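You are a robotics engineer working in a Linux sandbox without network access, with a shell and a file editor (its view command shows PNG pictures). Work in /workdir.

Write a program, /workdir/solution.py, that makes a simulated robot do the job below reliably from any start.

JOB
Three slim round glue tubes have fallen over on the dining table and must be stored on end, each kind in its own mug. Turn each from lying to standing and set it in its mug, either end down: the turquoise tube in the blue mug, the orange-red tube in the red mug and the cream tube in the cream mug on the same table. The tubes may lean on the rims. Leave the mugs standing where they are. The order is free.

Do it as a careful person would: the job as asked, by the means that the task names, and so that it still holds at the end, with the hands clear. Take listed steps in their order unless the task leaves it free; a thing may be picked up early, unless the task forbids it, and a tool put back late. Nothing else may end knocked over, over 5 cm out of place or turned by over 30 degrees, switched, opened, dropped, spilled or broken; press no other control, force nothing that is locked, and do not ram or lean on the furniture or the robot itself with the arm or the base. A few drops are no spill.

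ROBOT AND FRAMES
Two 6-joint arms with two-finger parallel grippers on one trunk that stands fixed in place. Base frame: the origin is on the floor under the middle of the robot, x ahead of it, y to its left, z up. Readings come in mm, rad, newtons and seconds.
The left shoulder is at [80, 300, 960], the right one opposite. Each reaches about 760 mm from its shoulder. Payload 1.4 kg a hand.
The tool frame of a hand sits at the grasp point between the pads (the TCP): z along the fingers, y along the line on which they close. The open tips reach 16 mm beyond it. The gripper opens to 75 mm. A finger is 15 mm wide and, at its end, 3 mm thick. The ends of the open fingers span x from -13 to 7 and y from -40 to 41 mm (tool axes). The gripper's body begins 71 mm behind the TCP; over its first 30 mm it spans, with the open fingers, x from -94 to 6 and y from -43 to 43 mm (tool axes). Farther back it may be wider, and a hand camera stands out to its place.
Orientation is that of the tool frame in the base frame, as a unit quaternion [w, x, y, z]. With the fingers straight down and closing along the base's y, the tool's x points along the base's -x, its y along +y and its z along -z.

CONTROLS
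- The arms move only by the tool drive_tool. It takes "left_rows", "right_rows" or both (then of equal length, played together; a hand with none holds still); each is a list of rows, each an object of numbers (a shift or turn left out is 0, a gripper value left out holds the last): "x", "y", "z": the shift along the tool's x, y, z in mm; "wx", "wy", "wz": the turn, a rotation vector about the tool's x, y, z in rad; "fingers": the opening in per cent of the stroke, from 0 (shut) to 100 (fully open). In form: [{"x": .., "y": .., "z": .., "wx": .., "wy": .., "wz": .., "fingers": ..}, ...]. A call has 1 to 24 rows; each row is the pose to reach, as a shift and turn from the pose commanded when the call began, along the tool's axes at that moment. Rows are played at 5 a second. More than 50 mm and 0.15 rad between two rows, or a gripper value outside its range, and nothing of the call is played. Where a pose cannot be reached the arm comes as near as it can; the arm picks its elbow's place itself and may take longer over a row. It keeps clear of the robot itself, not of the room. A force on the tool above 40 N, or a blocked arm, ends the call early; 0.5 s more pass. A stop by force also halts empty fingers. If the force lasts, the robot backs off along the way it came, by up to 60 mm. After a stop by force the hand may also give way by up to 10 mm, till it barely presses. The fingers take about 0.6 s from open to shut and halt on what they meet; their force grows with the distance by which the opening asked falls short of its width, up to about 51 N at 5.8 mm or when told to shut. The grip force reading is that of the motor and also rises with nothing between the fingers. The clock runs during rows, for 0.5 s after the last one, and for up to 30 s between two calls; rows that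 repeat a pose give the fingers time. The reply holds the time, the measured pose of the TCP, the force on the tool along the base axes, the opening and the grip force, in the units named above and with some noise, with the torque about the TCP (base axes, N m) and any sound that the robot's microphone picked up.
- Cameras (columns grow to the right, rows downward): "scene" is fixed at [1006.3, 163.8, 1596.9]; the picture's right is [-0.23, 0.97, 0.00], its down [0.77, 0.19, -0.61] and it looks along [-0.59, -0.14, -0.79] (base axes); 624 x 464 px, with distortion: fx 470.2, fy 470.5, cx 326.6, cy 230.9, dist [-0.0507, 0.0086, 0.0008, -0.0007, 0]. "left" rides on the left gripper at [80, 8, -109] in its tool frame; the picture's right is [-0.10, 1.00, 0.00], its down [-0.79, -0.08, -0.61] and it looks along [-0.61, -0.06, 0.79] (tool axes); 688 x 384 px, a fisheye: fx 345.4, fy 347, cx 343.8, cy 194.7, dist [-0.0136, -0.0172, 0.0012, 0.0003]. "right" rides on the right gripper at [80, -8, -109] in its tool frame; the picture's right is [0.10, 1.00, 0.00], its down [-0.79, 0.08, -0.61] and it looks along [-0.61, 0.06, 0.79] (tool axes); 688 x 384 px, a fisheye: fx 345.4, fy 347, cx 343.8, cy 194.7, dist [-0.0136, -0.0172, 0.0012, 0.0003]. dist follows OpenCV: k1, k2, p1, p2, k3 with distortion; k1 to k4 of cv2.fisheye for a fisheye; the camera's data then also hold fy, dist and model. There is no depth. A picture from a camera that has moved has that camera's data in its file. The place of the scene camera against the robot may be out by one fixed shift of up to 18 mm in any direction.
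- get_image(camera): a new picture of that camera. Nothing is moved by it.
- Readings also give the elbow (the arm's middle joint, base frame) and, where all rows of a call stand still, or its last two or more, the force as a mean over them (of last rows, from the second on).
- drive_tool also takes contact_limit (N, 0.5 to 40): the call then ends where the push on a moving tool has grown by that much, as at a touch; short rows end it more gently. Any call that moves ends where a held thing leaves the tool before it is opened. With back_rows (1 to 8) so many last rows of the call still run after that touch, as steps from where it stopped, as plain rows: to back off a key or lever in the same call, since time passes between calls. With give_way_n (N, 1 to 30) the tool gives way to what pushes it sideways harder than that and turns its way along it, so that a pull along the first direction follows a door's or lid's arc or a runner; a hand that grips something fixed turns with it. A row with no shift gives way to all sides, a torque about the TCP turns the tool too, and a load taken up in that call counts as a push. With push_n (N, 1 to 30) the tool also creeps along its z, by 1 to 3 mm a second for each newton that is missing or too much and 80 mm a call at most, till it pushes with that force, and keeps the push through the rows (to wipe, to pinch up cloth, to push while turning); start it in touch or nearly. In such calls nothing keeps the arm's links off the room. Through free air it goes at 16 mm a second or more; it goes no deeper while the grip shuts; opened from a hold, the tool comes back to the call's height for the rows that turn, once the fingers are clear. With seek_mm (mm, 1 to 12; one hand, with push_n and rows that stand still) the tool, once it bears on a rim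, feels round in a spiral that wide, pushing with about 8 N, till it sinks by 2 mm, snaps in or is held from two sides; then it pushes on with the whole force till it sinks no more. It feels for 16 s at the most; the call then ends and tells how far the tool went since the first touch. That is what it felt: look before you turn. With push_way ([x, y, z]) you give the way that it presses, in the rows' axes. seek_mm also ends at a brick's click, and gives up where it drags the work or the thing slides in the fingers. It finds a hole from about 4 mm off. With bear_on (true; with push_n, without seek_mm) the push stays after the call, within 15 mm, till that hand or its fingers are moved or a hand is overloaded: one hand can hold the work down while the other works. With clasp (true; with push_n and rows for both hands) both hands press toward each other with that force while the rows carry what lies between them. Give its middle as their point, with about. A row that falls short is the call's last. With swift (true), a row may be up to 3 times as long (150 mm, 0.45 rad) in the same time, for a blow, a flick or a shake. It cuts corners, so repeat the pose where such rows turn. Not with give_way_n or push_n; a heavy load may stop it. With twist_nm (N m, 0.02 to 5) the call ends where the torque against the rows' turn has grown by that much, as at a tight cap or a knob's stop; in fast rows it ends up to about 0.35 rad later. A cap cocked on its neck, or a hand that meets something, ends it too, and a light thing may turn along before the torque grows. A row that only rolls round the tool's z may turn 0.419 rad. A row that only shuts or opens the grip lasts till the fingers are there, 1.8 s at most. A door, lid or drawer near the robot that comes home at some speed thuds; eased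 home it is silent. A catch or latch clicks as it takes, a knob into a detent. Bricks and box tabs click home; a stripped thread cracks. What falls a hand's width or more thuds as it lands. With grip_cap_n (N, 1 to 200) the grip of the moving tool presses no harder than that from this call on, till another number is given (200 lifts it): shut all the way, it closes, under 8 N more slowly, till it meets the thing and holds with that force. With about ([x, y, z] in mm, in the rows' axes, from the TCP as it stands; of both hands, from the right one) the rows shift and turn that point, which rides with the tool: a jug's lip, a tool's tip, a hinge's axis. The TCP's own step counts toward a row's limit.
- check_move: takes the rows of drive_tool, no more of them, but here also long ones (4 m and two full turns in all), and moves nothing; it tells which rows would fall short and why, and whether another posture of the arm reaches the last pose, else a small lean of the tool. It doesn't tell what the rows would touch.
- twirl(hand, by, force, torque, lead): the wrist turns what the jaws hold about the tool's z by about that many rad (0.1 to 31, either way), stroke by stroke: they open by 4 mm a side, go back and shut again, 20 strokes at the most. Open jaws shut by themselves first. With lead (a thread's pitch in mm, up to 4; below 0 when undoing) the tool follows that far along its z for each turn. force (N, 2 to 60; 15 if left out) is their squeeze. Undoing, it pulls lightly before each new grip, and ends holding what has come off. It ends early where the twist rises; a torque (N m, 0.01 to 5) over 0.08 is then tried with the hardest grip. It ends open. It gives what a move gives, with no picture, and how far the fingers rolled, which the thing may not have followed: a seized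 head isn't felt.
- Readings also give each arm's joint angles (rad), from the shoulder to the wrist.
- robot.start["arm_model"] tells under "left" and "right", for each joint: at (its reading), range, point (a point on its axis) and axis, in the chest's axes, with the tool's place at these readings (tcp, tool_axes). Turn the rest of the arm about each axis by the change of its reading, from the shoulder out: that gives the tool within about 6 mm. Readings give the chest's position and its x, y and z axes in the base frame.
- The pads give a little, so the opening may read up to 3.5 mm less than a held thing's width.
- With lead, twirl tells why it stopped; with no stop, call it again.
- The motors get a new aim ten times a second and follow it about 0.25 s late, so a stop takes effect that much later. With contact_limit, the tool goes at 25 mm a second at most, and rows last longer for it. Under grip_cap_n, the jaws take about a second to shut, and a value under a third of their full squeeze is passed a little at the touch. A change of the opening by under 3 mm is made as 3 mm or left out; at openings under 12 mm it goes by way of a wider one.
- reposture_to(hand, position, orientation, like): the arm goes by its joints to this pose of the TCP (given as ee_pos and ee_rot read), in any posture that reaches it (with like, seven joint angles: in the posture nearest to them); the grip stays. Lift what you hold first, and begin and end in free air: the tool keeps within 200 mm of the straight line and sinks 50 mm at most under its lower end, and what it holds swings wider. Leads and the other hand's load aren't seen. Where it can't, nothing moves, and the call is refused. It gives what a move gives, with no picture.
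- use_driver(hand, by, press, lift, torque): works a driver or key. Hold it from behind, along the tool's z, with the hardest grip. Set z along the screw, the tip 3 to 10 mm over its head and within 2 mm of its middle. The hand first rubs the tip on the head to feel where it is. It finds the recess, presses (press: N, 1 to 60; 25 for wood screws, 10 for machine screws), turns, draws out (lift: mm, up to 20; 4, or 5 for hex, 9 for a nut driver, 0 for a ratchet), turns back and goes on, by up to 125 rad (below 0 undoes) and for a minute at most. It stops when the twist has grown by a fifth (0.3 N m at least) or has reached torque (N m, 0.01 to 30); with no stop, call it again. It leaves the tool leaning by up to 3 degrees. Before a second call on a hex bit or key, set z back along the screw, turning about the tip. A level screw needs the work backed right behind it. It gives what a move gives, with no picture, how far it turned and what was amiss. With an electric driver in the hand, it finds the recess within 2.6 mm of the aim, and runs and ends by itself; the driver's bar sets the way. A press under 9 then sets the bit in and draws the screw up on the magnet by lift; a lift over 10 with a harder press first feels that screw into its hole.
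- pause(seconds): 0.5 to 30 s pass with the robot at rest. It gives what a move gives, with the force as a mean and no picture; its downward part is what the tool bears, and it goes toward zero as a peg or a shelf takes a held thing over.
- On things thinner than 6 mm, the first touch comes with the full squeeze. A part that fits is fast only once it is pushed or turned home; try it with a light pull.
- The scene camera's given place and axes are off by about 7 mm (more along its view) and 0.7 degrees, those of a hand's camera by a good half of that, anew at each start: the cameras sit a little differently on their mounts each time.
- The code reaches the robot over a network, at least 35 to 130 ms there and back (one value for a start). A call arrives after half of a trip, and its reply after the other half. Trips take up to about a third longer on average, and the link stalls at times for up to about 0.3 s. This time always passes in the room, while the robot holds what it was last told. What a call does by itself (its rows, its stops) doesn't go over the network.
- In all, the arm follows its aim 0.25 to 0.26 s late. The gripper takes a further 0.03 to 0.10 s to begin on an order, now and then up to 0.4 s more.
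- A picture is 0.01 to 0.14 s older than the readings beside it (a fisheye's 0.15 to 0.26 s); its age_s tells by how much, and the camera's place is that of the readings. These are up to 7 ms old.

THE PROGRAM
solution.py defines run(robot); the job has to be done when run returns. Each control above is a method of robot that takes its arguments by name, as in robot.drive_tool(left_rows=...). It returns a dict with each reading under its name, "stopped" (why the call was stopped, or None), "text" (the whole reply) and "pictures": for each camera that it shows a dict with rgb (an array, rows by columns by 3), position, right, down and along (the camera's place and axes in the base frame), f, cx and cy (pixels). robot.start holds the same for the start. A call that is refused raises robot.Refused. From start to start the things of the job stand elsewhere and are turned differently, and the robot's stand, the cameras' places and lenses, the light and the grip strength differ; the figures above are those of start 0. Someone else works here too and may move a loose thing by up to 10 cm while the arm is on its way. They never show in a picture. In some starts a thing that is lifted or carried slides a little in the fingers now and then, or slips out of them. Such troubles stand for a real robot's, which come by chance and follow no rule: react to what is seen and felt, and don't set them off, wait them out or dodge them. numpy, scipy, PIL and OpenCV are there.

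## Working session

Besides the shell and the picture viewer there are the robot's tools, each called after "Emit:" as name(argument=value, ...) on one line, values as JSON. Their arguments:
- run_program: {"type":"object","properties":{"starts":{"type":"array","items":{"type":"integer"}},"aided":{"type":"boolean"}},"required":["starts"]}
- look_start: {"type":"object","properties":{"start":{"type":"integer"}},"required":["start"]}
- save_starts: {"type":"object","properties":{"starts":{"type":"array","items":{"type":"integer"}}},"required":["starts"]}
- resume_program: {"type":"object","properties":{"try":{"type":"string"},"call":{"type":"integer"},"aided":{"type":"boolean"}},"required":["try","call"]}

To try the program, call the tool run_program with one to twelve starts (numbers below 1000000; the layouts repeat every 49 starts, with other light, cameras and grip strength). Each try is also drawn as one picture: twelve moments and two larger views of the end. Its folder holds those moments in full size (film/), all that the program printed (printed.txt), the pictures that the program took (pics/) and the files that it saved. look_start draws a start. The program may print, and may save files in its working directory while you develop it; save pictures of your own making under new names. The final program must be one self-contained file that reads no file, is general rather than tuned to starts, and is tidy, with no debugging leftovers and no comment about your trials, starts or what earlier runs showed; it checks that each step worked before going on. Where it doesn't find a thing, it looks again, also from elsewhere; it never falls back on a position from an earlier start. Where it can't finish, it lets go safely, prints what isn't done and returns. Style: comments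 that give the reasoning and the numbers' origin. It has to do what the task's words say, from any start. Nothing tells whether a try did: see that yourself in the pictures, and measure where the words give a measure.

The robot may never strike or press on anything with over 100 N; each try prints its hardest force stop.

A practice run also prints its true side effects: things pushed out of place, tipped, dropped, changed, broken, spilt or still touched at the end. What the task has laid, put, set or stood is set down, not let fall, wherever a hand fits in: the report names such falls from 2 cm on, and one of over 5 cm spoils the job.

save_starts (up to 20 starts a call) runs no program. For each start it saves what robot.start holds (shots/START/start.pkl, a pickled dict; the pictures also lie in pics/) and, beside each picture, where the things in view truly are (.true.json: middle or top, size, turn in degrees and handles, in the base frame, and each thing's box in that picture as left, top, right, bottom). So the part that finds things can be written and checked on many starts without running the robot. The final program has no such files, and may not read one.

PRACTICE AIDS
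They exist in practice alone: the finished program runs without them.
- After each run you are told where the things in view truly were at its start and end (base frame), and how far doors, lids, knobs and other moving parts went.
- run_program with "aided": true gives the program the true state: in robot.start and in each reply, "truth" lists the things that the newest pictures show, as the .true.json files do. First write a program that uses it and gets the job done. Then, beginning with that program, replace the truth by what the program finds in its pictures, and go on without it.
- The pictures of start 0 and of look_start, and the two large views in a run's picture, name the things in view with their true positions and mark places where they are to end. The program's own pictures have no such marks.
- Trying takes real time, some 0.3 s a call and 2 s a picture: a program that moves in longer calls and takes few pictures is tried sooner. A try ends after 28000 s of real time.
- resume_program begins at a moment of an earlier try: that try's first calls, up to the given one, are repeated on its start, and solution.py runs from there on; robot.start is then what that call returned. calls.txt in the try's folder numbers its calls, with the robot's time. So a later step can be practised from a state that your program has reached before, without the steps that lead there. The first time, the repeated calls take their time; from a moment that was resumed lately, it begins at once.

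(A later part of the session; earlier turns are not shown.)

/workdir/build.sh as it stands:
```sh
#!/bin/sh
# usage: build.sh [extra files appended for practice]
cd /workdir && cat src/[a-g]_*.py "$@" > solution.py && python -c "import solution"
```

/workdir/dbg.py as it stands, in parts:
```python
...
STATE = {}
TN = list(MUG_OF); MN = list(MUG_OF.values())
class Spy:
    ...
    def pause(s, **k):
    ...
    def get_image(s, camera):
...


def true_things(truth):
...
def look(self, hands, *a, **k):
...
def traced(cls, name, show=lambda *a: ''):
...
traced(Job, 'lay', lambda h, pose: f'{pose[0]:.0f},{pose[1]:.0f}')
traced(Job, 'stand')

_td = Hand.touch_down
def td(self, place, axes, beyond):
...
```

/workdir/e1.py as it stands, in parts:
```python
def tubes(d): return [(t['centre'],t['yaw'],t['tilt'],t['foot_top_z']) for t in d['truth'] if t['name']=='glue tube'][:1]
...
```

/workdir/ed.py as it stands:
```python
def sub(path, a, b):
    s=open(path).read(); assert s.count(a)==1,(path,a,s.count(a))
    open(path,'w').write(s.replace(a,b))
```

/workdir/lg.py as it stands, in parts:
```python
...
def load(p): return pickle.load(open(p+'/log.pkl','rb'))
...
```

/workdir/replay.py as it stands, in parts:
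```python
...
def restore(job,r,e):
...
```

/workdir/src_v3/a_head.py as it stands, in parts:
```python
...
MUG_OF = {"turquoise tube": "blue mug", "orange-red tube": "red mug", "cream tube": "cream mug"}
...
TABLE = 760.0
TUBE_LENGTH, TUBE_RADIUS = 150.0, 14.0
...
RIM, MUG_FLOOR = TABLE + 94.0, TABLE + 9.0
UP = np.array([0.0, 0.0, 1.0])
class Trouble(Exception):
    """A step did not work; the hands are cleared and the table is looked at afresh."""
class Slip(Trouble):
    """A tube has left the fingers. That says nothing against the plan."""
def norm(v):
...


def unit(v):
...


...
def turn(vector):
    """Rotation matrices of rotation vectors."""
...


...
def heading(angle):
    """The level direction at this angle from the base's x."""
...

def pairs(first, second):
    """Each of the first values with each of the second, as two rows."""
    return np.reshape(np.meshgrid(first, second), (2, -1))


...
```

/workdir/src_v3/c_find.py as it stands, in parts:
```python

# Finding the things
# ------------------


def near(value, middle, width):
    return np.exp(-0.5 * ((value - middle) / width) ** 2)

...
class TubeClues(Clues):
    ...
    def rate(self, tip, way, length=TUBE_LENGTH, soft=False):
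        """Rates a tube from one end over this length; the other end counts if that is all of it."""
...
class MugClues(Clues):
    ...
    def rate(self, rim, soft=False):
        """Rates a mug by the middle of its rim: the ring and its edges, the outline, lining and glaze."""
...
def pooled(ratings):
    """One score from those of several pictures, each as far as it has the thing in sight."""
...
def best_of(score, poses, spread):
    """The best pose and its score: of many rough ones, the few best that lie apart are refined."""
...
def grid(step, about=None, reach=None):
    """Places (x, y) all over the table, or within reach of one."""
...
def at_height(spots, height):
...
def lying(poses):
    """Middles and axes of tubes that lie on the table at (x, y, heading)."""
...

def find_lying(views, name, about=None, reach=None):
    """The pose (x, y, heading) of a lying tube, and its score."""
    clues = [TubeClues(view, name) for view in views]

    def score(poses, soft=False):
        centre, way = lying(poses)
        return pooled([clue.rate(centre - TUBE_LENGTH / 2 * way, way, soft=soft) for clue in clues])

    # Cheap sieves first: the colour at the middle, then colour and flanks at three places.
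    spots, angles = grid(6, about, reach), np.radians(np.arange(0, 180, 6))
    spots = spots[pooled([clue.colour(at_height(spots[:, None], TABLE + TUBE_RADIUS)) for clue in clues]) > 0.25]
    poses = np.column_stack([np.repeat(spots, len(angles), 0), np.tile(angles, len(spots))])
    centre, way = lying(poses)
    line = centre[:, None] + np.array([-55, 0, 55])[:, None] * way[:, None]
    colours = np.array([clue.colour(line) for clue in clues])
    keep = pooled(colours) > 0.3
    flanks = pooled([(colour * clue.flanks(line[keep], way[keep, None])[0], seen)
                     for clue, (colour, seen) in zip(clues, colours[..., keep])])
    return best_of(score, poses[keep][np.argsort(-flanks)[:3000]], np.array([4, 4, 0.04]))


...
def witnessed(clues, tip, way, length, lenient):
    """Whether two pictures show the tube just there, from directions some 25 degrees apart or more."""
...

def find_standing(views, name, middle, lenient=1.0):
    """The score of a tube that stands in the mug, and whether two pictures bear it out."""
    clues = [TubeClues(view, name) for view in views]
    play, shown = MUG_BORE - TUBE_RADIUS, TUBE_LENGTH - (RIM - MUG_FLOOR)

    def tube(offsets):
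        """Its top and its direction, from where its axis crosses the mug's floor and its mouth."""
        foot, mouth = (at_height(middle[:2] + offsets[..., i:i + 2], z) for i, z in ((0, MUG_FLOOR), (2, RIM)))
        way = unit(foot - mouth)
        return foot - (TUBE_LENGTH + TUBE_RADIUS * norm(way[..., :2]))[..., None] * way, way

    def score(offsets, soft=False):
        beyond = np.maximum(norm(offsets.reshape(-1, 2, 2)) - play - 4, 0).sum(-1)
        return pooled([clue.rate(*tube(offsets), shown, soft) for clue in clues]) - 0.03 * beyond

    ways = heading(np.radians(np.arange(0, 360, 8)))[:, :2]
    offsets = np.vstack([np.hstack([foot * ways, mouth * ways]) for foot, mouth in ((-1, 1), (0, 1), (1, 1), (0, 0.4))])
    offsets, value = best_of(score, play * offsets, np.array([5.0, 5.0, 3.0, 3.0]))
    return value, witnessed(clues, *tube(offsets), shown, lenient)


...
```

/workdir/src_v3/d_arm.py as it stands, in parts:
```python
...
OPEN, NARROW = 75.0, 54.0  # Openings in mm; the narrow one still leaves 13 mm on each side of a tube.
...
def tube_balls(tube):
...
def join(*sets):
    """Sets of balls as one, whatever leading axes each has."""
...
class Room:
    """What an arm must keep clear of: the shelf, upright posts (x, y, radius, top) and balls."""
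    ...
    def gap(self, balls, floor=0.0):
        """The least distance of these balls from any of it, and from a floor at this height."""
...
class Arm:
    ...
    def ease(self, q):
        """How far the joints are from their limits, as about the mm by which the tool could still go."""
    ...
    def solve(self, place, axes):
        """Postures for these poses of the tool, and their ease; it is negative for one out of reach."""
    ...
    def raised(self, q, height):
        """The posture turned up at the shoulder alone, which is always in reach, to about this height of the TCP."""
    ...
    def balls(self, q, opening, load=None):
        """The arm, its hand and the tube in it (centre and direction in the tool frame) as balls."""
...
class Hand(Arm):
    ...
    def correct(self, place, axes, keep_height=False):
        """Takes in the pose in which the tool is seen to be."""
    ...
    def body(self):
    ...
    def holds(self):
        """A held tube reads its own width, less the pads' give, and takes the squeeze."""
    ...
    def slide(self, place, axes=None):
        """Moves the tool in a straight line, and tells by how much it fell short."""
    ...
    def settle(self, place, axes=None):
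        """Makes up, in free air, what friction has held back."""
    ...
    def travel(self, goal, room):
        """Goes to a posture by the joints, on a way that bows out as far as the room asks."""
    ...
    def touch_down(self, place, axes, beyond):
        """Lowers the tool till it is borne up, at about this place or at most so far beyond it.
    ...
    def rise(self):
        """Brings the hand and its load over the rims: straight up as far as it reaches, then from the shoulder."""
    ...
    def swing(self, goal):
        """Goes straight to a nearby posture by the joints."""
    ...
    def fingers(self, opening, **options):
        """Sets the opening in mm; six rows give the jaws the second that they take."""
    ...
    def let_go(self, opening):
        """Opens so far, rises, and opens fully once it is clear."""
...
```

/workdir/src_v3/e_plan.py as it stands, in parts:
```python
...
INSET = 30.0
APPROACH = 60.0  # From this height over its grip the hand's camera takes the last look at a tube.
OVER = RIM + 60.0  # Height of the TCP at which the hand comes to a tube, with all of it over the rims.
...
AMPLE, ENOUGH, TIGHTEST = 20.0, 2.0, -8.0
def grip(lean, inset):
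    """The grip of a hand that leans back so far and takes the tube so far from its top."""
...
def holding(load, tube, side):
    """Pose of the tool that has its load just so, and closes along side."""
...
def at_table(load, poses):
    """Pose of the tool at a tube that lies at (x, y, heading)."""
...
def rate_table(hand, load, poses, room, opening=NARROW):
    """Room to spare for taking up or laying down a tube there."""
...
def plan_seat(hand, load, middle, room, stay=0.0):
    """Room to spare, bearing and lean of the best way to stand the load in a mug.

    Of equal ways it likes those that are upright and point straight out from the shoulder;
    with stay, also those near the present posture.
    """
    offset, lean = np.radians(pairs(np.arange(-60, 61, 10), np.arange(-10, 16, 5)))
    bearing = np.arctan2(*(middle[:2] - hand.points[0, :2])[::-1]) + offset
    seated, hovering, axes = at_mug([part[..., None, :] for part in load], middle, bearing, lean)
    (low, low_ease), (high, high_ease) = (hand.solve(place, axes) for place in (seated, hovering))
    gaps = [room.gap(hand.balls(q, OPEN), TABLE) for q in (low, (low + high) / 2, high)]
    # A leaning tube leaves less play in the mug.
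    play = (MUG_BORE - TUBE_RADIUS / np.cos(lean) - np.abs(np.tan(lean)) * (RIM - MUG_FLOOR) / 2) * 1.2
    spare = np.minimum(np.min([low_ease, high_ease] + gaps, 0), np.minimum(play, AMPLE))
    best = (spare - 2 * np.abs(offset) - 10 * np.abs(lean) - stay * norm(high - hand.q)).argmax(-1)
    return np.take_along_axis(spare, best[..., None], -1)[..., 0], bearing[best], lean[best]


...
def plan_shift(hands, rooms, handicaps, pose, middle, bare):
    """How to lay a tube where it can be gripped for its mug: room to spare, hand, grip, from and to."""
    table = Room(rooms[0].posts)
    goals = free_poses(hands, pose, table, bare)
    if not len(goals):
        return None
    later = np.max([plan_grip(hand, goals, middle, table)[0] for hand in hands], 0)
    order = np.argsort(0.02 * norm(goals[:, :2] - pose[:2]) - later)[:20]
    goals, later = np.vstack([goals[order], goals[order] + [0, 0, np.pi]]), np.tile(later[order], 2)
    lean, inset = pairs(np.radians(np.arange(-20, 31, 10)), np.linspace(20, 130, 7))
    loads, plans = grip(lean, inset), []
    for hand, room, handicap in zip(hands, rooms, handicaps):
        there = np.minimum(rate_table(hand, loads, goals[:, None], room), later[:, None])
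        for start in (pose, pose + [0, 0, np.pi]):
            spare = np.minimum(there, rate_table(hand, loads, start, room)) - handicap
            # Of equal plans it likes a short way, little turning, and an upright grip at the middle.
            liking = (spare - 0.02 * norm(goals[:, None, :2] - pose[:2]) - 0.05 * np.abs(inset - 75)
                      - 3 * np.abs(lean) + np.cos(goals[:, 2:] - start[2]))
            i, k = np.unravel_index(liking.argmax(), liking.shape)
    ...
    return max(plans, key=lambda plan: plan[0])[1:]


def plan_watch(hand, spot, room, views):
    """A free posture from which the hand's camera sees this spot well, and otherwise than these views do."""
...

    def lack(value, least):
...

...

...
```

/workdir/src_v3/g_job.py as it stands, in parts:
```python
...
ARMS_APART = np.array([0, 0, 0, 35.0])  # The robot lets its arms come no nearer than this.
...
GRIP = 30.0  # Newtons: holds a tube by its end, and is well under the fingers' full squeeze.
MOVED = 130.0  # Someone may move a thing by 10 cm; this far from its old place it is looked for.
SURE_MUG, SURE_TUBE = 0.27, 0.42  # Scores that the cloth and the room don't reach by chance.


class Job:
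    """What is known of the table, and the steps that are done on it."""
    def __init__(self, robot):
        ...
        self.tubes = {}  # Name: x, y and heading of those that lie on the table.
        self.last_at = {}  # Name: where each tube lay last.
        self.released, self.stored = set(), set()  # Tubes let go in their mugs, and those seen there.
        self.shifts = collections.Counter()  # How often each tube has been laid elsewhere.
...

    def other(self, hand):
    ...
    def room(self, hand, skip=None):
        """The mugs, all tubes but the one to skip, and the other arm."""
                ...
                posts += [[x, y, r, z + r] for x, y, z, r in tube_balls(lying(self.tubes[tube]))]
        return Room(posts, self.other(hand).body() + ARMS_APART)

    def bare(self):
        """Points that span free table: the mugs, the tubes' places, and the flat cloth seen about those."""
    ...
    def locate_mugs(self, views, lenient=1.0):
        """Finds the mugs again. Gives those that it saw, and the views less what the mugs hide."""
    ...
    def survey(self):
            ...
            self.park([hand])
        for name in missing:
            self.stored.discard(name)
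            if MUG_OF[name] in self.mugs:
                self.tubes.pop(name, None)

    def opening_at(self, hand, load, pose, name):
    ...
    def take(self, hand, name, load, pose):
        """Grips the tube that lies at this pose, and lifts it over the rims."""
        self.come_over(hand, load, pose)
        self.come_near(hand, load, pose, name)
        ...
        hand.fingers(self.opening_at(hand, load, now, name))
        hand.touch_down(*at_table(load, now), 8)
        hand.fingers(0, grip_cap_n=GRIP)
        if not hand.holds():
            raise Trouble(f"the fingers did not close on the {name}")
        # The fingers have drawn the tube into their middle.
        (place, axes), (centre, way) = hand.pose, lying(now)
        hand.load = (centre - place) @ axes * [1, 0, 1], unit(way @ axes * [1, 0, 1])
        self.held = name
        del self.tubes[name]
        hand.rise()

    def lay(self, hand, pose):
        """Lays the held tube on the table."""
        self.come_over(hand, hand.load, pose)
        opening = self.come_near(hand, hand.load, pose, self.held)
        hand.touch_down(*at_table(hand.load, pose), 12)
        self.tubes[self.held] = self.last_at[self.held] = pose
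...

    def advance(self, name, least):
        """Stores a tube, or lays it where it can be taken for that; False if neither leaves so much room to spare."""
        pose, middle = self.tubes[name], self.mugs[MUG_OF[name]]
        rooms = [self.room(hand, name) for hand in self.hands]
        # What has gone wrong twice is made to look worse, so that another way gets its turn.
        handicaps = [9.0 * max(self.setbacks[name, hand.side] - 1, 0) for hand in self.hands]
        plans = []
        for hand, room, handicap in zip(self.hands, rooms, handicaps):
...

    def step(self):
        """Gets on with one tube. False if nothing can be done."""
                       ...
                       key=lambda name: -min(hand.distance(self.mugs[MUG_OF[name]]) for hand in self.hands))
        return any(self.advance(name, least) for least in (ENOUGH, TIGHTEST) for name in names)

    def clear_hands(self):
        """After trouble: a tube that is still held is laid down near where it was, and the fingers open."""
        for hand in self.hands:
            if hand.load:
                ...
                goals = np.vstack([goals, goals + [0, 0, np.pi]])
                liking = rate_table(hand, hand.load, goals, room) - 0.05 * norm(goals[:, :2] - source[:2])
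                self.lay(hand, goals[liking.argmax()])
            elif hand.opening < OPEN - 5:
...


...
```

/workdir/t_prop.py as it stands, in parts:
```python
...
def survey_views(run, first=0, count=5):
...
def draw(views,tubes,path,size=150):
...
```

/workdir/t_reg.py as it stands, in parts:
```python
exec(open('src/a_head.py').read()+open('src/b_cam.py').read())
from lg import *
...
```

View /workdir/v/prop.png

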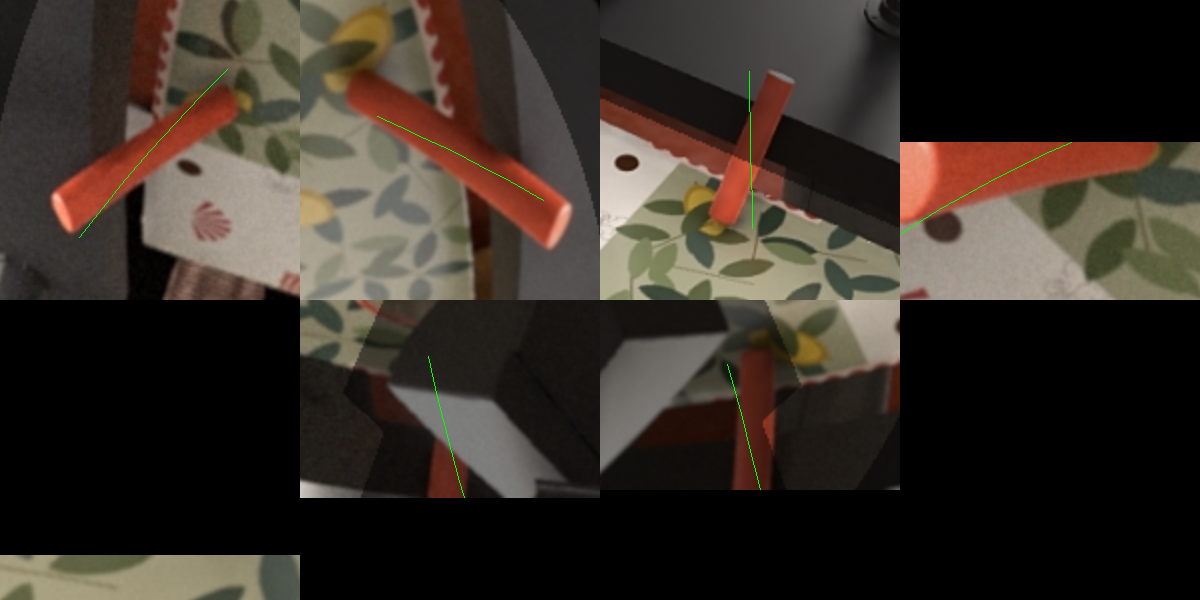

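```bash
cd /workdir && export OMP_NUM_THREADS=1 OPENBLAS_NUM_THREADS=1 && python - <<'E'
from ed import sub
sub('src/c_find.py','''def find_lying(views, name, about=None, reach=None):
    """The pose (x, y, heading) of a lying tube, and its score."""
    clues = [TubeClues(view, name) for view in views]

    def score(poses, soft=False):
        centre, way = lying(poses)
        return pooled([clue.rate(centre - TUBE_LENGTH / 2 * way, way, soft=soft) for clue in clues])

    # Cheap sieves first: the colour at the middle, then colour and flanks at three places.
    spots, angles = grid(6, about, reach), np.radians(np.arange(0, 180, 6))
    spots = spots[pooled([clue.colour(at_height(spots[:, None], TABLE + TUBE_RADIUS)) for clue in clues]) > 0.25]
    poses = np.column_stack([np.repeat(spots, len(angles), 0), np.tile(angles, len(spots))])
    centre, way = lying(poses)
    line = centre[:, None] + np.array([-55, 0, 55])[:, None] * way[:, None]
    colours = np.array([clue.colour(line) for clue in clues])
    keep = pooled(colours) > 0.3
    flanks = pooled([(colour * clue.flanks(line[keep], way[keep, None])[0], seen)
                     for clue, (colour, seen) in zip(clues, colours[..., keep])])
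    return best_of(score, poses[keep][np.argsort(-flanks)[:3000]], np.array([4, 4, 0.04]))
''','''def fit_tube(clues, tube, spots, turns, spread):
    """The best pose of a whole tube, and its score, starting from each of the spots with each of the turns.

    A pose is a spot followed by a turn; tube gives its middle and its axis.
    """
    def poses_of(spots, turns):
        return np.hstack([np.repeat(spots, len(turns), 0), np.tile(turns, (len(spots), 1))])

    def score(poses, soft=False):
        centre, way = tube(poses)
        return pooled([clue.rate(centre - TUBE_LENGTH / 2 * way, way, soft=soft) for clue in clues])

    # Cheap sieves first: the colour at the middle, then colour and flanks at three places.
    middles = tube(poses_of(spots, turns[:1]))[0]
    poses = poses_of(spots[pooled([clue.colour(middles[:, None]) for clue in clues]) > 0.25], turns)
    centre, way = tube(poses)
    line = centre[:, None] + np.array([-55, 0, 55])[:, None] * way[:, None]
    colours = np.array([clue.colour(line) for clue in clues])
    keep = pooled(colours) > 0.3
    flanks = pooled([(colour * clue.flanks(line[keep], way[keep, None])[0], seen)
                     for clue, (colour, seen) in zip(clues, colours[..., keep])])
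    return best_of(score, poses[keep][np.argsort(-flanks)[:3000]], np.array(spread))


def find_lying(views, name, about=None, reach=None):
    """The pose (x, y, heading) of a lying tube, and its score."""
    return fit_tube([TubeClues(view, name) for view in views], lying, grid(6, about, reach),
                    np.radians(np.arange(0, 180, 6))[:, None], [4, 4, 0.04])
''')
E
cat >> src/c_find.py <<'E'
E
tail -30 src/c_find.py; cat > t_prop2.py <<'E'
from t_prop import *
import time
def find_propped(views, name):
    clues = [TubeClues(view, name) for view in views]
    def tube(poses):
        return poses[..., :3], unit(poses[..., 3:])
    spots = np.vstack([at_height(grid(10), height) for height in np.arange(TABLE + 24, RIM + 25, 10)])
    ways = unit(np.random.default_rng(0).standard_normal((200, 3)))
    for th in (.25,.5,.7): print('  spots',th,(pooled([clue.colour(spots[:, None]) for clue in clues]) > th).sum(),end='')
    if name.startswith('cream'): return None,0,False
    pose, score = fit_tube(clues, tube, spots, ways, [5, 5, 5, 0.08, 0.08, 0.08])
    centre, way = tube(pose)
    return (centre, way), score, witnessed(clues, centre - TUBE_LENGTH / 2 * way, way, TUBE_LENGTH, 1.0)
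job,r,e,past=survey_views('runs/018_start143')
for n in TN:
    t0=time.time(); o=find_propped(past,n); print(n,o,'%.2f'%o[1],time.time()-t0)
    if n==TN[1]: draw(past,[o[0]],'v/prop.png')
E
python t_prop2.py
```

```text
        foot, mouth = (at_height(middle[:2] + offsets[..., i:i + 2], z) for i, z in ((0, MUG_FLOOR), (2, RIM)))
        way = unit(foot - mouth)
        return foot - (TUBE_LENGTH + TUBE_RADIUS * norm(way[..., :2]))[..., None] * way, way

    def score(offsets, soft=False):
        beyond = np.maximum(norm(offsets.reshape(-1, 2, 2)) - play - 4, 0).sum(-1)
        return pooled([clue.rate(*tube(offsets), shown, soft) for clue in clues]) - 0.03 * beyond

    ways = heading(np.radians(np.arange(0, 360, 8)))[:, :2]
    offsets = np.vstack([np.hstack([foot * ways, mouth * ways]) for foot, mouth in ((-1, 1), (0, 1), (1, 1), (0, 0.4))])
    offsets, value = best_of(score, play * offsets, np.array([5.0, 5.0, 3.0, 3.0]))
    return value, witnessed(clues, *tube(offsets), shown, lenient)


def find_held(views, name, foot, way, lenient=1.0):
    """The foot of a tube that hangs from a hand about here, and the direction down to it; or None."""
    clues = [TubeClues(view, name) for view in views]
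    # A hand is up to 3 cm off its readings, and a tube may swing 15 degrees between the pads.
    doubt, shown = np.array([18, 18, 18, 0.12, 0.12]), 100

    def tube(changes):
        down = unit(way + at_height(changes[..., 3:], 0))
        return foot + changes[..., :3] + shown / 2 * (down - way), -down

    def score(changes, soft=False):
        return pooled([clue.rate(*tube(changes), shown, soft) for clue in clues]) - 0.008 * norm(changes / doubt) ** 2

    changes = np.random.default_rng(0).standard_normal((12000, 5)) * doubt
    tip, up = tube(best_of(score, changes, doubt / 3.5)[0])
    return (tip, -up) if witnessed(clues, tip, up, shown, lenient) else None
  spots 0.25 278  spots 0.5 96  spots 0.7 61turquoise tube ((array([ 490.6, -126. ,  849.7]), array([0.3, 0.2, 0.9])), np.float64(0.3800951501654788), True) 0.38 1.165128469467163
  spots 0.25 12763  spots 0.5 3239  spots 0.7 1073orange-red tube ((array([191.2, -51.5, 829.9]), array([ 0.5, -0.1, -0.8])), np.float64(0.5415095181328741), True) 0.54 16.436089515686035
  spots 0.25 43589  spots 0.5 19428  spots 0.7 6508cream tube (None, 0, False) 0.00 0.20781803131103516
```

```bash
cd /workdir && export OMP_NUM_THREADS=1 OPENBLAS_NUM_THREADS=1 && python - <<'E'
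from ed import sub
sub('src/c_find.py','''def find_standing(views''','''def find_propped(views, name, lenient=1.0):
    """The middle and the axis of a tube that a fall has left on end or propped on something; or None."""
    clues = [TubeClues(view, name) for view in views]

    def tube(poses):
        return poses[..., :3], unit(poses[..., 3:])

    # Of all places up to those on top of a mug, the ones with the likeliest colour are tried,
    # each with directions about 15 degrees apart.
    spots = np.vstack([at_height(grid(10), height) for height in np.arange(TABLE + 24, RIM + 25, 10)])
    spots = spots[np.argsort(-pooled([clue.colour(spots[:, None]) for clue in clues]))[:2500]]
    ways = unit(np.random.default_rng(0).standard_normal((120, 3)))
    pose, score = fit_tube(clues, tube, spots, ways, [5, 5, 5, 0.08, 0.08, 0.08])
    centre, way = tube(pose)
    sure = score > lenient * SURE_TUBE and witnessed(clues, centre - TUBE_LENGTH / 2 * way, way, TUBE_LENGTH, lenient)
    return (centre, way) if sure else None


def find_standing(views''')
sub('src/g_job.py','''SURE_MUG, SURE_TUBE = 0.27, 0.42  # Scores that the cloth and the room don't reach by chance.
''','')
sub('src/c_find.py','''# Finding the things
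# ------------------

''','''# Finding the things
# ------------------

SURE_MUG, SURE_TUBE = 0.27, 0.42  # Scores that the cloth and the room don't reach by chance.

''')
sub('src/e_plan.py','''def plan_watch(''','''def plan_rescue(hand, tube, room):
    """Room to spare, and the tool's pose, for the best of all grips round a propped tube."""
    end, roll, lean, inset = np.reshape(np.meshgrid(
        [1, -1], np.radians(np.arange(0, 360, 15)), np.radians(np.arange(-20, 31, 10)), np.linspace(20, 130, 7)), (4, -1))
    side = turn(roll[:, None] * tube[1]) @ np.cross(tube[1], UP + [1e-3, 0, 0])
    place, axes = holding(grip(lean, inset), (tube[0], end[:, None] * tube[1]), side)
    (low, low_ease), (back, back_ease) = (hand.solve(place - way * axes[..., 2], axes) for way in (0, APPROACH))
    top = hand.raised(back, OVER + APPROACH)
    # On its way down the hand must miss the tube as well.
    beside = Room(room.posts, join(room.balls, tube_balls(tube)))
    gaps = [beside.gap(hand.balls(q, OPEN), TABLE) for q in (back, (back + top) / 2, top)]
    gaps.append(room.gap(hand.balls(low, OPEN), TABLE))
    spare = np.minimum(np.min([low_ease, back_ease, hand.ease(top)] + gaps, 0), AMPLE)
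    # Of equal grips it likes one from above, square to the tube and at its middle.
    best = (spare - 5 * axes[:, 2, 2] - 3 * np.abs(lean) - 0.05 * np.abs(inset - 75)).argmax()
    return spare[best], place[best], axes[best]


def plan_watch(''')
sub('src/g_job.py','''        self.last_at = {}  # Name: where each tube lay last.
''','''        self.propped = {}  # Name: middle and axis of those that a fall has left in some other attitude.
        self.last_at = {}  # Name: where each tube lay last.
''')
sub('src/g_job.py','''        return Room(posts, self.other(hand).body() + ARMS_APART)
''','''        propped = [tube_balls(tube) for name, tube in self.propped.items() if name != skip]
        return Room(posts, join(self.other(hand).body() + ARMS_APART, *propped))
''')
sub('src/g_job.py','''        for name in missing:
            self.stored.discard(name)
            if MUG_OF[name] in self.mugs:
                self.tubes.pop(name, None)
''','''        self.propped = {}
        for name in missing:
            self.stored.discard(name)
            if MUG_OF[name] in self.mugs:
                self.tubes.pop(name, None)
                tube = find_propped(past, name, lenient) if name in self.last_at else None
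                if tube:
                    self.propped[name] = tube
                    self.released.discard(name)
''')
sub('src/g_job.py','''        hand.touch_down(*at_table(load, now), 8)
        hand.fingers(0, grip_cap_n=GRIP)
        if not hand.holds():
            raise Trouble(f"the fingers did not close on the {name}")
        # The fingers have drawn the tube into their middle.
        (place, axes), (centre, way) = hand.pose, lying(now)
        hand.load = (centre - place) @ axes * [1, 0, 1], unit(way @ axes * [1, 0, 1])
        self.held = name
        del self.tubes[name]
        hand.rise()
''','''        hand.touch_down(*at_table(load, now), 8)
        self.lift(hand, name, lying(now))

    def lift(self, hand, name, tube):
        """Closes the fingers on the tube that is between them, and lifts it over the rims."""
        hand.fingers(0, grip_cap_n=GRIP)
        if not hand.holds():
            raise Trouble(f"the fingers did not close on the {name}")
        # The fingers have drawn the tube into their middle.
        (place, axes), (centre, way) = hand.pose, tube
        hand.load = (centre - place) @ axes * [1, 0, 1], unit(way @ axes * [1, 0, 1])
        self.held = name
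        self.tubes.pop(name, None)
        self.propped.pop(name, None)
        hand.rise()
''')
sub('src/g_job.py','''        """Grips the tube that lies at this pose, and lifts it over the rims."""
''','''        """Takes up the tube that lies at this pose."""
''')
sub('src/g_job.py','''    def advance(self, name, least):
''','''    def handicap(self, name, hand):
        """What has gone wrong twice is made to look less roomy, so that another way gets its turn."""
        return 9.0 * max(self.setbacks[name, hand.side] - 1, 0)

    def rescue(self, name, least):
        """Takes up a propped tube, to be laid down flat; False if no grip leaves so much room to spare."""
        centre, way = self.propped[name]
        plans = [(hand, *plan_rescue(hand, (centre, way), self.room(hand, name))) for hand in self.hands]
        hand, spare, place, axes = max(plans, key=lambda plan: plan[1] - self.handicap(name, plan[0]))
        if spare - self.handicap(name, hand) < least:
            return False
        self.attempt, back = (name, hand.side), place - APPROACH * axes[:, 2]
        hand.travel(hand.raised(hand.solve(back, axes)[0], OVER + APPROACH), self.room(hand))
        # Each look sets the hand's readings right for the posture that it is in.
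        self.locate_mugs(self.eyes.look([hand]))
        hand.swing(hand.solve(back, axes)[0])
        self.eyes.look([hand])
        hand.settle(back, axes)
        hand.settle(place, axes)
        self.lift(hand, name, (centre, way * np.sign(way @ axes[:, 0])))
        return True

    def advance(self, name, least):
''')
sub('src/g_job.py','''        # What has gone wrong twice is made to look worse, so that another way gets its turn.
        handicaps = [9.0 * max(self.setbacks[name, hand.side] - 1, 0) for hand in self.hands]
''','''        handicaps = [self.handicap(name, hand) for hand in self.hands]
''')
sub('src/g_job.py','''        return any(self.advance(name, least) for least in (ENOUGH, TIGHTEST) for name in names)
''','''        # A propped tube goes before all, as it may rest on another or on a mug.
        steps = [(self.rescue, name) for name in self.propped] + [(self.advance, name) for name in names]
        return any(step(name, least) for least in (ENOUGH, TIGHTEST) for step, name in steps)
''')
sub('src/g_job.py','''        """After trouble: a tube that is still held is laid down near where it was, and the fingers open."""
''','''        """After trouble or a rescue: a tube that is held is laid down near where it lay last, and the fingers open."""
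''')
E
./build.sh; awk 'length>120{print FILENAME": "FNR}' src/*.py; cat > t_prop2.py <<'E'
from t_prop import *
import time
job,r,e,past=survey_views('runs/018_start143')
restore(job,r,e)
for n in TN:
    t0=time.time(); o=find_propped(past,n,.84); print(n,o,time.time()-t0)
    if n==TN[1]: draw(past,[o],'v/prop.png'); tube=o
job.mugs={'blue mug': np.array([ 500.8, -117.3,    2.7]), 'red mug': np.array([419.6, 107.5,   5.5]), 'cream mug': np.array([ 685.4, -221. ,    3.6])}; job.released={TN[0],TN[2]}
for h in job.hands:
    t0=time.time(); s,p,a=plan_rescue(h,tube,job.room(h)); print(h.side,s,p,a[:,2].round(2).tolist(),a[:,1].round(2).tolist(),(tube[0]-p)@a,time.time()-t0)
E
python t_prop2.py
```

```text
src/e_plan.py: 138
turquoise tube (array([ 490.9, -125.6,  850.2]), array([-0.3, -0.2, -0.9])) 0.8891735076904297
orange-red tube (array([191.2, -51.3, 829.8]), array([-0.5,  0.1,  0.8])) 3.499450445175171
cream tube None 3.472118854522705
left 20.0 [203.7 -51.8 816. ] [-0.6, -0.18, -0.78] [-0.12, 0.98, -0.14] [18.3  0.  -3.5] 0.28615593910217285
right 20.0 [203.7 -52.5 816.1] [-0.6, 0.06, -0.8] [0.1, 0.99, -0.0] [18.3 -0.  -3.5] 0.3047361373901367
```

```bash
cd /workdir && python - <<'E'
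from ed import sub
sub('src/e_plan.py','''    end, roll, lean, inset = np.reshape(np.meshgrid(
        [1, -1], np.radians(np.arange(0, 360, 15)), np.radians(np.arange(-20, 31, 10)), np.linspace(20, 130, 7)), (4, -1))
''','''    end, roll, lean, inset = combined([1, -1], np.radians(np.arange(0, 360, 15)), ANY_LEAN, ANY_INSET)
''')
sub('src/e_plan.py','''    lean, inset = pairs(np.radians(np.arange(-20, 31, 10)), np.linspace(20, 130, 7))
''','''    lean, inset = combined(ANY_LEAN, ANY_INSET)
''')
sub('src/e_plan.py','''np.radians(pairs(np.arange''','''np.radians(combined(np.arange''')
sub('src/e_plan.py','''APPROACH = 60.0''','''# A tube that is only to be laid elsewhere may be gripped in any way that keeps the hand off the table.
ANY_LEAN, ANY_INSET = np.radians(np.arange(-20, 31, 10)), np.linspace(20, 130, 7)
APPROACH = 60.0''')
sub('src/a_head.py','''def pairs(first, second):
    """Each of the first values with each of the second, as two rows."""
    return np.reshape(np.meshgrid(first, second), (2, -1))
''','''def combined(*values):
    """All combinations of these values, as one row for each kind."""
    return np.reshape(np.meshgrid(*values), (len(values), -1))
''')
sub('dbg.py','''traced(Job, 'stand')
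''','''traced(Job, 'stand')
traced(Job, 'rescue', lambda n, least: f'{n[:4]} {STATE["job"].propped[n][0]} {STATE["job"].propped[n][1].round(2).tolist()} true {STATE["true"][n][0] if "true" in STATE else ""}')
''')
E
grep -n "pairs(" src/*.py
cat > inject.py <<'E'

_init2 = Job.__init__
def init2(self, robot):
    _init2(self, robot)
    self.last_at[TN[1]] = np.array([245., -50, 1.57])
    self.trodden = np.vstack([tube_balls(lying(np.array([x, y, 1.57])))[::3, :2] for x, y in ((245., -50), (275., -170), (425., -250))])
Job.__init__ = init2
E
./build.sh dbg.py inject.py
```

```text
(no output)
```

Emit:
resume_program(try="016_start143", call=127, aided=true)

```text
start 143: the program ran to its end; ended at 362 s after 117 calls; force stops 0; side effects: none; picture: runs/019_start143/film.png
truly, at the start (base frame, mm): glue tube middle [275.0, -170.0, 774.0], turned -90.0 degrees; mug middle [488.0, -106.0, 807.0], turned 151.0 degrees; glue tube middle [245.0, -50.0, 774.0], turned -90.0 degrees; mug middle [434.0, 96.0, 807.0], turned -48.0 degrees; glue tube middle [425.0, -250.0, 774.0], turned -90.0 degrees; mug middle [672.0, -228.0, 807.0], turned -152.0 degrees; mobile phone middle [410.0, 320.0, 765.0], turned -140.0 degrees
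truly, at the end (base frame, mm): glue tube middle [508.0, -112.0, 841.0], turned -66.0 degrees; mug middle [488.0, -106.0, 807.0], turned 151.0 degrees; glue tube middle [429.0, 116.0, 841.0], turned 112.0 degrees; mug middle [434.0, 96.0, 807.0], turned -48.0 degrees; glue tube middle [693.0, -216.0, 841.0], turned -83.0 degrees; mug middle [672.0, -228.0, 807.0], turned -152.0 degrees; mobile phone middle [410.0, 320.0, 765.0], turned -140.0 degrees
 [survey +4] [BAD orange-red tube 999 #26] | rescue #26 oran [191.  -51.3 829.6] [-0.55, 0.06, 0.83] true [196. -49. 828.] | lay #42 245,-50  td+4
take #65 r oran a15 219,-40  td+5 | stand #84  e3 e3  td-1
end #113 t362 cpu 50
```

View /workdir/runs/019_start143/film.png

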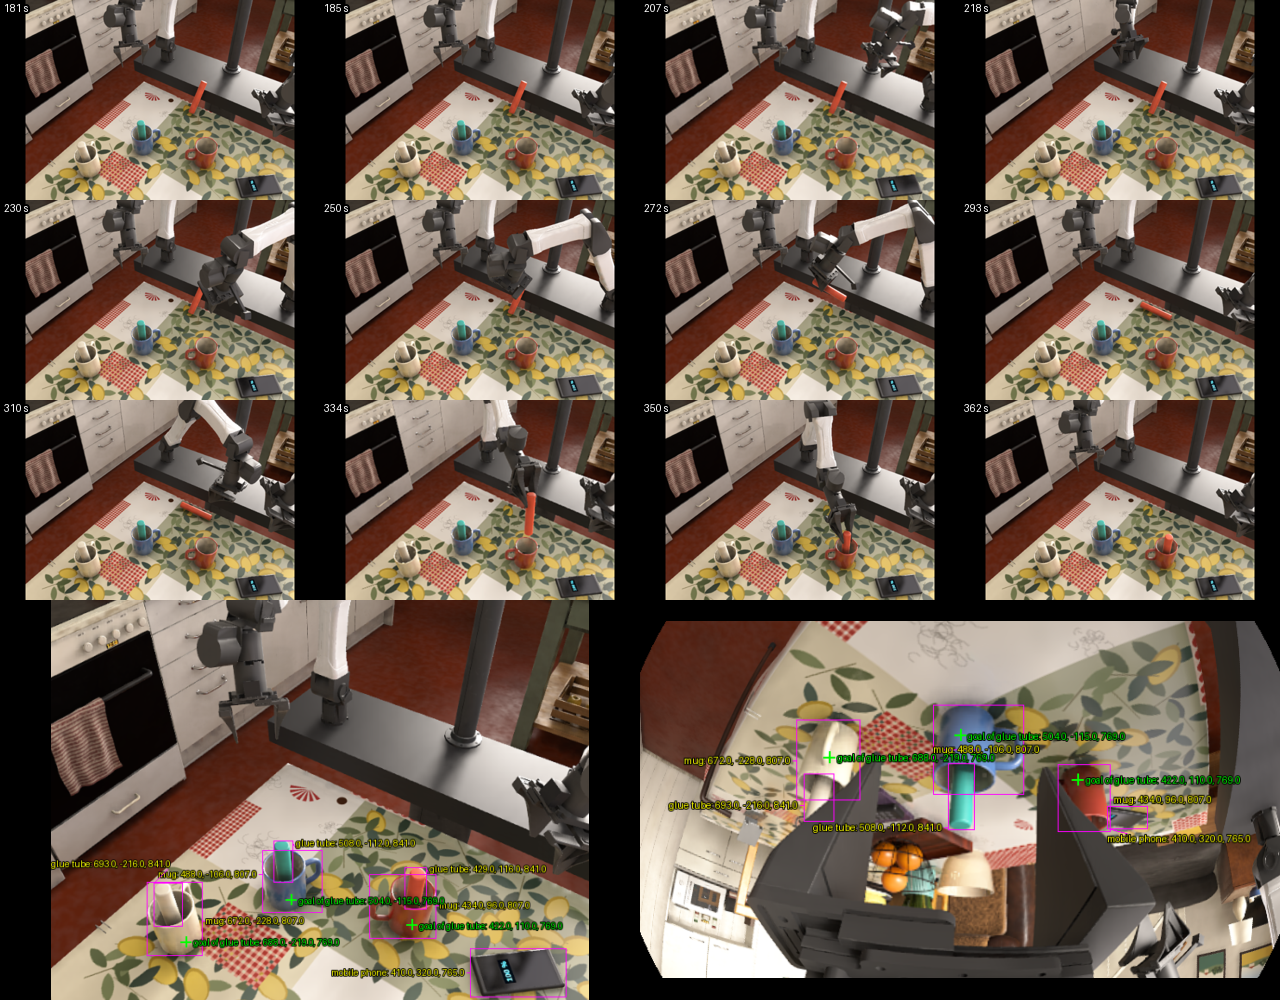

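```bash
cd /workdir && export OMP_NUM_THREADS=1 OPENBLAS_NUM_THREADS=1 && cat > t_roll.py <<'E'
from replay import *
out=[]
for run in sorted(glob.glob('runs/01[3-9]_*')+glob.glob('runs/02*')):
    if not os.path.exists(run+'/log.pkl'): continue
    L=pickle.load(open(run+'/log.pkl','rb'))['log']
    for a,b in zip(L,L[1:]):
        if 'lay' in a['tag'] and 'survey' in b['tag'] and b['true'] and a['true']:
            name=max(TN,key=lambda n:a['true'][n][0][2])
            if name in b['tubes'] and not np.array_equal(b['tubes'][name],a['tubes'].get(name)):
                g=b['tubes'][name]; d=b['true'][name][0][:2]-g[:2]; u=heading(g[2])[:2]
                out.append(abs(d[0]*u[1]-d[1]*u[0])); print(run[5:],name[:4],g[:2],'across %.0f along %.0f'%(out[-1],d@u))
print(np.percentile(out,[50,90,100]))
E
python t_roll.py | tail -45
```

```text
013_start15 crea [ 430. -250.] across 6 along 6
013_start15 crea [ 437.6 -246.3] across 4 along -5
013_start20 crea [ 430. -250.] across 0 along -6
013_start22 crea [ 510. -290.] across 0 along 5
013_start23 crea [ 490. -150.] across 2 along 5
013_start24 crea [ 530. -250.] across 9 along -5
013_start25 crea [ 570. -190.] across 0 along -4
013_start26 crea [ 430. -190.] across 6 along 1
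013_start26 crea [ 429.3 -196.4] across 8 along -3
013_start26 crea [ 430. -190.] across 12 along 4
013_start26 crea [ 443.2 -185. ] across 6 along 0
013_start26 crea [ 450. -190.] across 5 along 2
013_start26 crea [ 455.2 -186.6] across 5 along -2
013_start26 crea [ 458.7 -180.3] across 6 along 2
013_start27 crea [ 530. -210.] across 3 along -2
014_start26 crea [ 410. -190.] across 4 along -5
014_start28 crea [ 510. -250.] across 5 along -3
014_start29 crea [ 530. -210.] across 7 along 3
014_start30 oran [339.4 -11.7] across 3 along 3
014_start35 crea [ 530. -210.] across 4 along 3
014_start37 crea [ 530. -210.] across 6 along 1
014_start37 turq [370. -70.] across 0 along -2
015_start26 crea [ 430. -190.] across 1 along -8
015_start39 crea [ 510. -230.] across 14 along 3
015_start45 crea [ 490. -250.] across 2 along -1
015_start50 crea [ 490. -150.] across 6 along -0
015_start56 crea [ 530. -210.] across 5 along -8
019_start143 oran [245. -50.] across 24 along 11
[ 5.1  9.8 24. ]
```

```bash
cd /workdir && python - <<'E'
from ed import sub
sub('src/g_job.py','''        """After trouble or a rescue: a tube that is held is laid down near where it lay last, and the fingers open."""
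''','''        """After trouble or a rescue: a tube that is held is laid down, and the fingers open."""
''')
sub('src/g_job.py','''                liking = rate_table(hand, hand.load, goals, room) - 0.05 * norm(goals[:, :2] - source[:2])
''','''                # Midway between its last place and its mug, it can't roll to an edge of the table.
                midway = (source + self.mugs[MUG_OF[self.held]])[:2] / 2
                liking = rate_table(hand, hand.load, goals, room) - 0.1 * norm(goals[:, :2] - midway)
''')
E
cat > setup.py <<'E'

# practice only: leaves each tube once in an awkward attitude instead of in its mug
_stand = Job.stand
DONE = set()
KINDS = ['lean', 'upright', 'across', 'lean', 'rim', 'lean']
def targets(job, name, kind):
    out = []
    for a in np.radians(np.arange(0, 360, 20)):
        u = heading(a)
        for mug, m in job.mugs.items():
            if kind == 'lean' and np.cos(a - m[2]) < 0.3:
                for p in np.radians([55, 65]):
                    way = np.cos(p) * u - np.sin(p) * UP
                    foot = np.r_[m[:2], TABLE + 14 * np.cos(p) + 1] + u * (41 + (94 - 14 * np.cos(p)) / np.tan(p) + 14 / np.sin(p))
                    out.append((foot - 75 * way, way))
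            if kind == 'upright': out.append((np.r_[m[:2], TABLE + 76] + 110 * u, -UP))
            if kind == 'rim' and not any(MUG_OF[t] == mug for t in job.released): out.append((np.r_[m[:2], RIM + 15], u))
    if kind == 'across':
        for t, pose in job.tubes.items():
            for s in (1, -1):
                u = heading(pose[2] + s * np.pi / 2); p = np.radians(15); way = np.cos(p) * u - np.sin(p) * UP
                out.append((np.r_[pose[:2], TABLE + 14] + 29.5 * (np.sin(p) * u + np.cos(p) * UP) + 33 * way, way))
    return out
def stand(self, hand, name):
    if name in DONE: return _stand(self, hand, name)
    DONE.add(name); rng = np.random.default_rng(int(abs(self.mugs[MN[0]][:2]).sum() * 100)); room = self.room(hand)
    hull = Delaunay(self.bare())
    for kind in rng.permutation(KINDS):
        plans = []
        for c, w in targets(self, name, kind):
            if hull.find_simplex((c + 75 * w)[:2]) < 0 or room.gap(tube_balls((c, w))) < (-12 if kind != 'upright' else 20): continue
            side = turn(np.radians(np.arange(0, 360, 20))[:, None] * w) @ np.cross(w, UP + [1e-3, 0, 0])
            place, axes = holding(hand.load, (c, w), side)
            (lo, e0), (hi, e1) = (hand.solve(place + z * UP, axes) for z in (0, 110))
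            sp = np.min([e0, e1] + [room.gap(hand.balls(q, OPEN), TABLE) for q in (lo, hi)], 0); k = sp.argmax()
            if sp[k] > 12: plans.append((c, w, place[k], axes[k]))
        if plans: break
    else: return _stand(self, hand, name)
    c, w, place, axes = plans[rng.integers(len(plans))]
    print(f' | SETUP {kind} {c} {w.round(2).tolist()}', end='')
    hand.travel(hand.solve(place + 110 * UP, axes)[0], room)
    for z in (110, 45, 15):
        hand.settle(place + z * UP, axes); STATE['spy'].pause(seconds=0.5); STATE['spy'].get_image('scene')
        tt = true_things(STATE['spy'].truth)
        if tt:
            p, a = hand.pose; hand.correct(tt[name][0] - a @ hand.load[0], a)
    hand.touch_down(place, axes, 4)
    hand.load = None; hand.fingers(45); hand.fingers(OPEN); hand.slide(hand.pose[0] - 45 * hand.pose[1][:, 2]); hand.let_go(OPEN)
    raise Slip('set up')
Job.stand = stand
E
./build.sh dbg.py setup.py; awk 'length>120{print FILENAME": "FNR}' src/*.py
```

```text
(no output)
```

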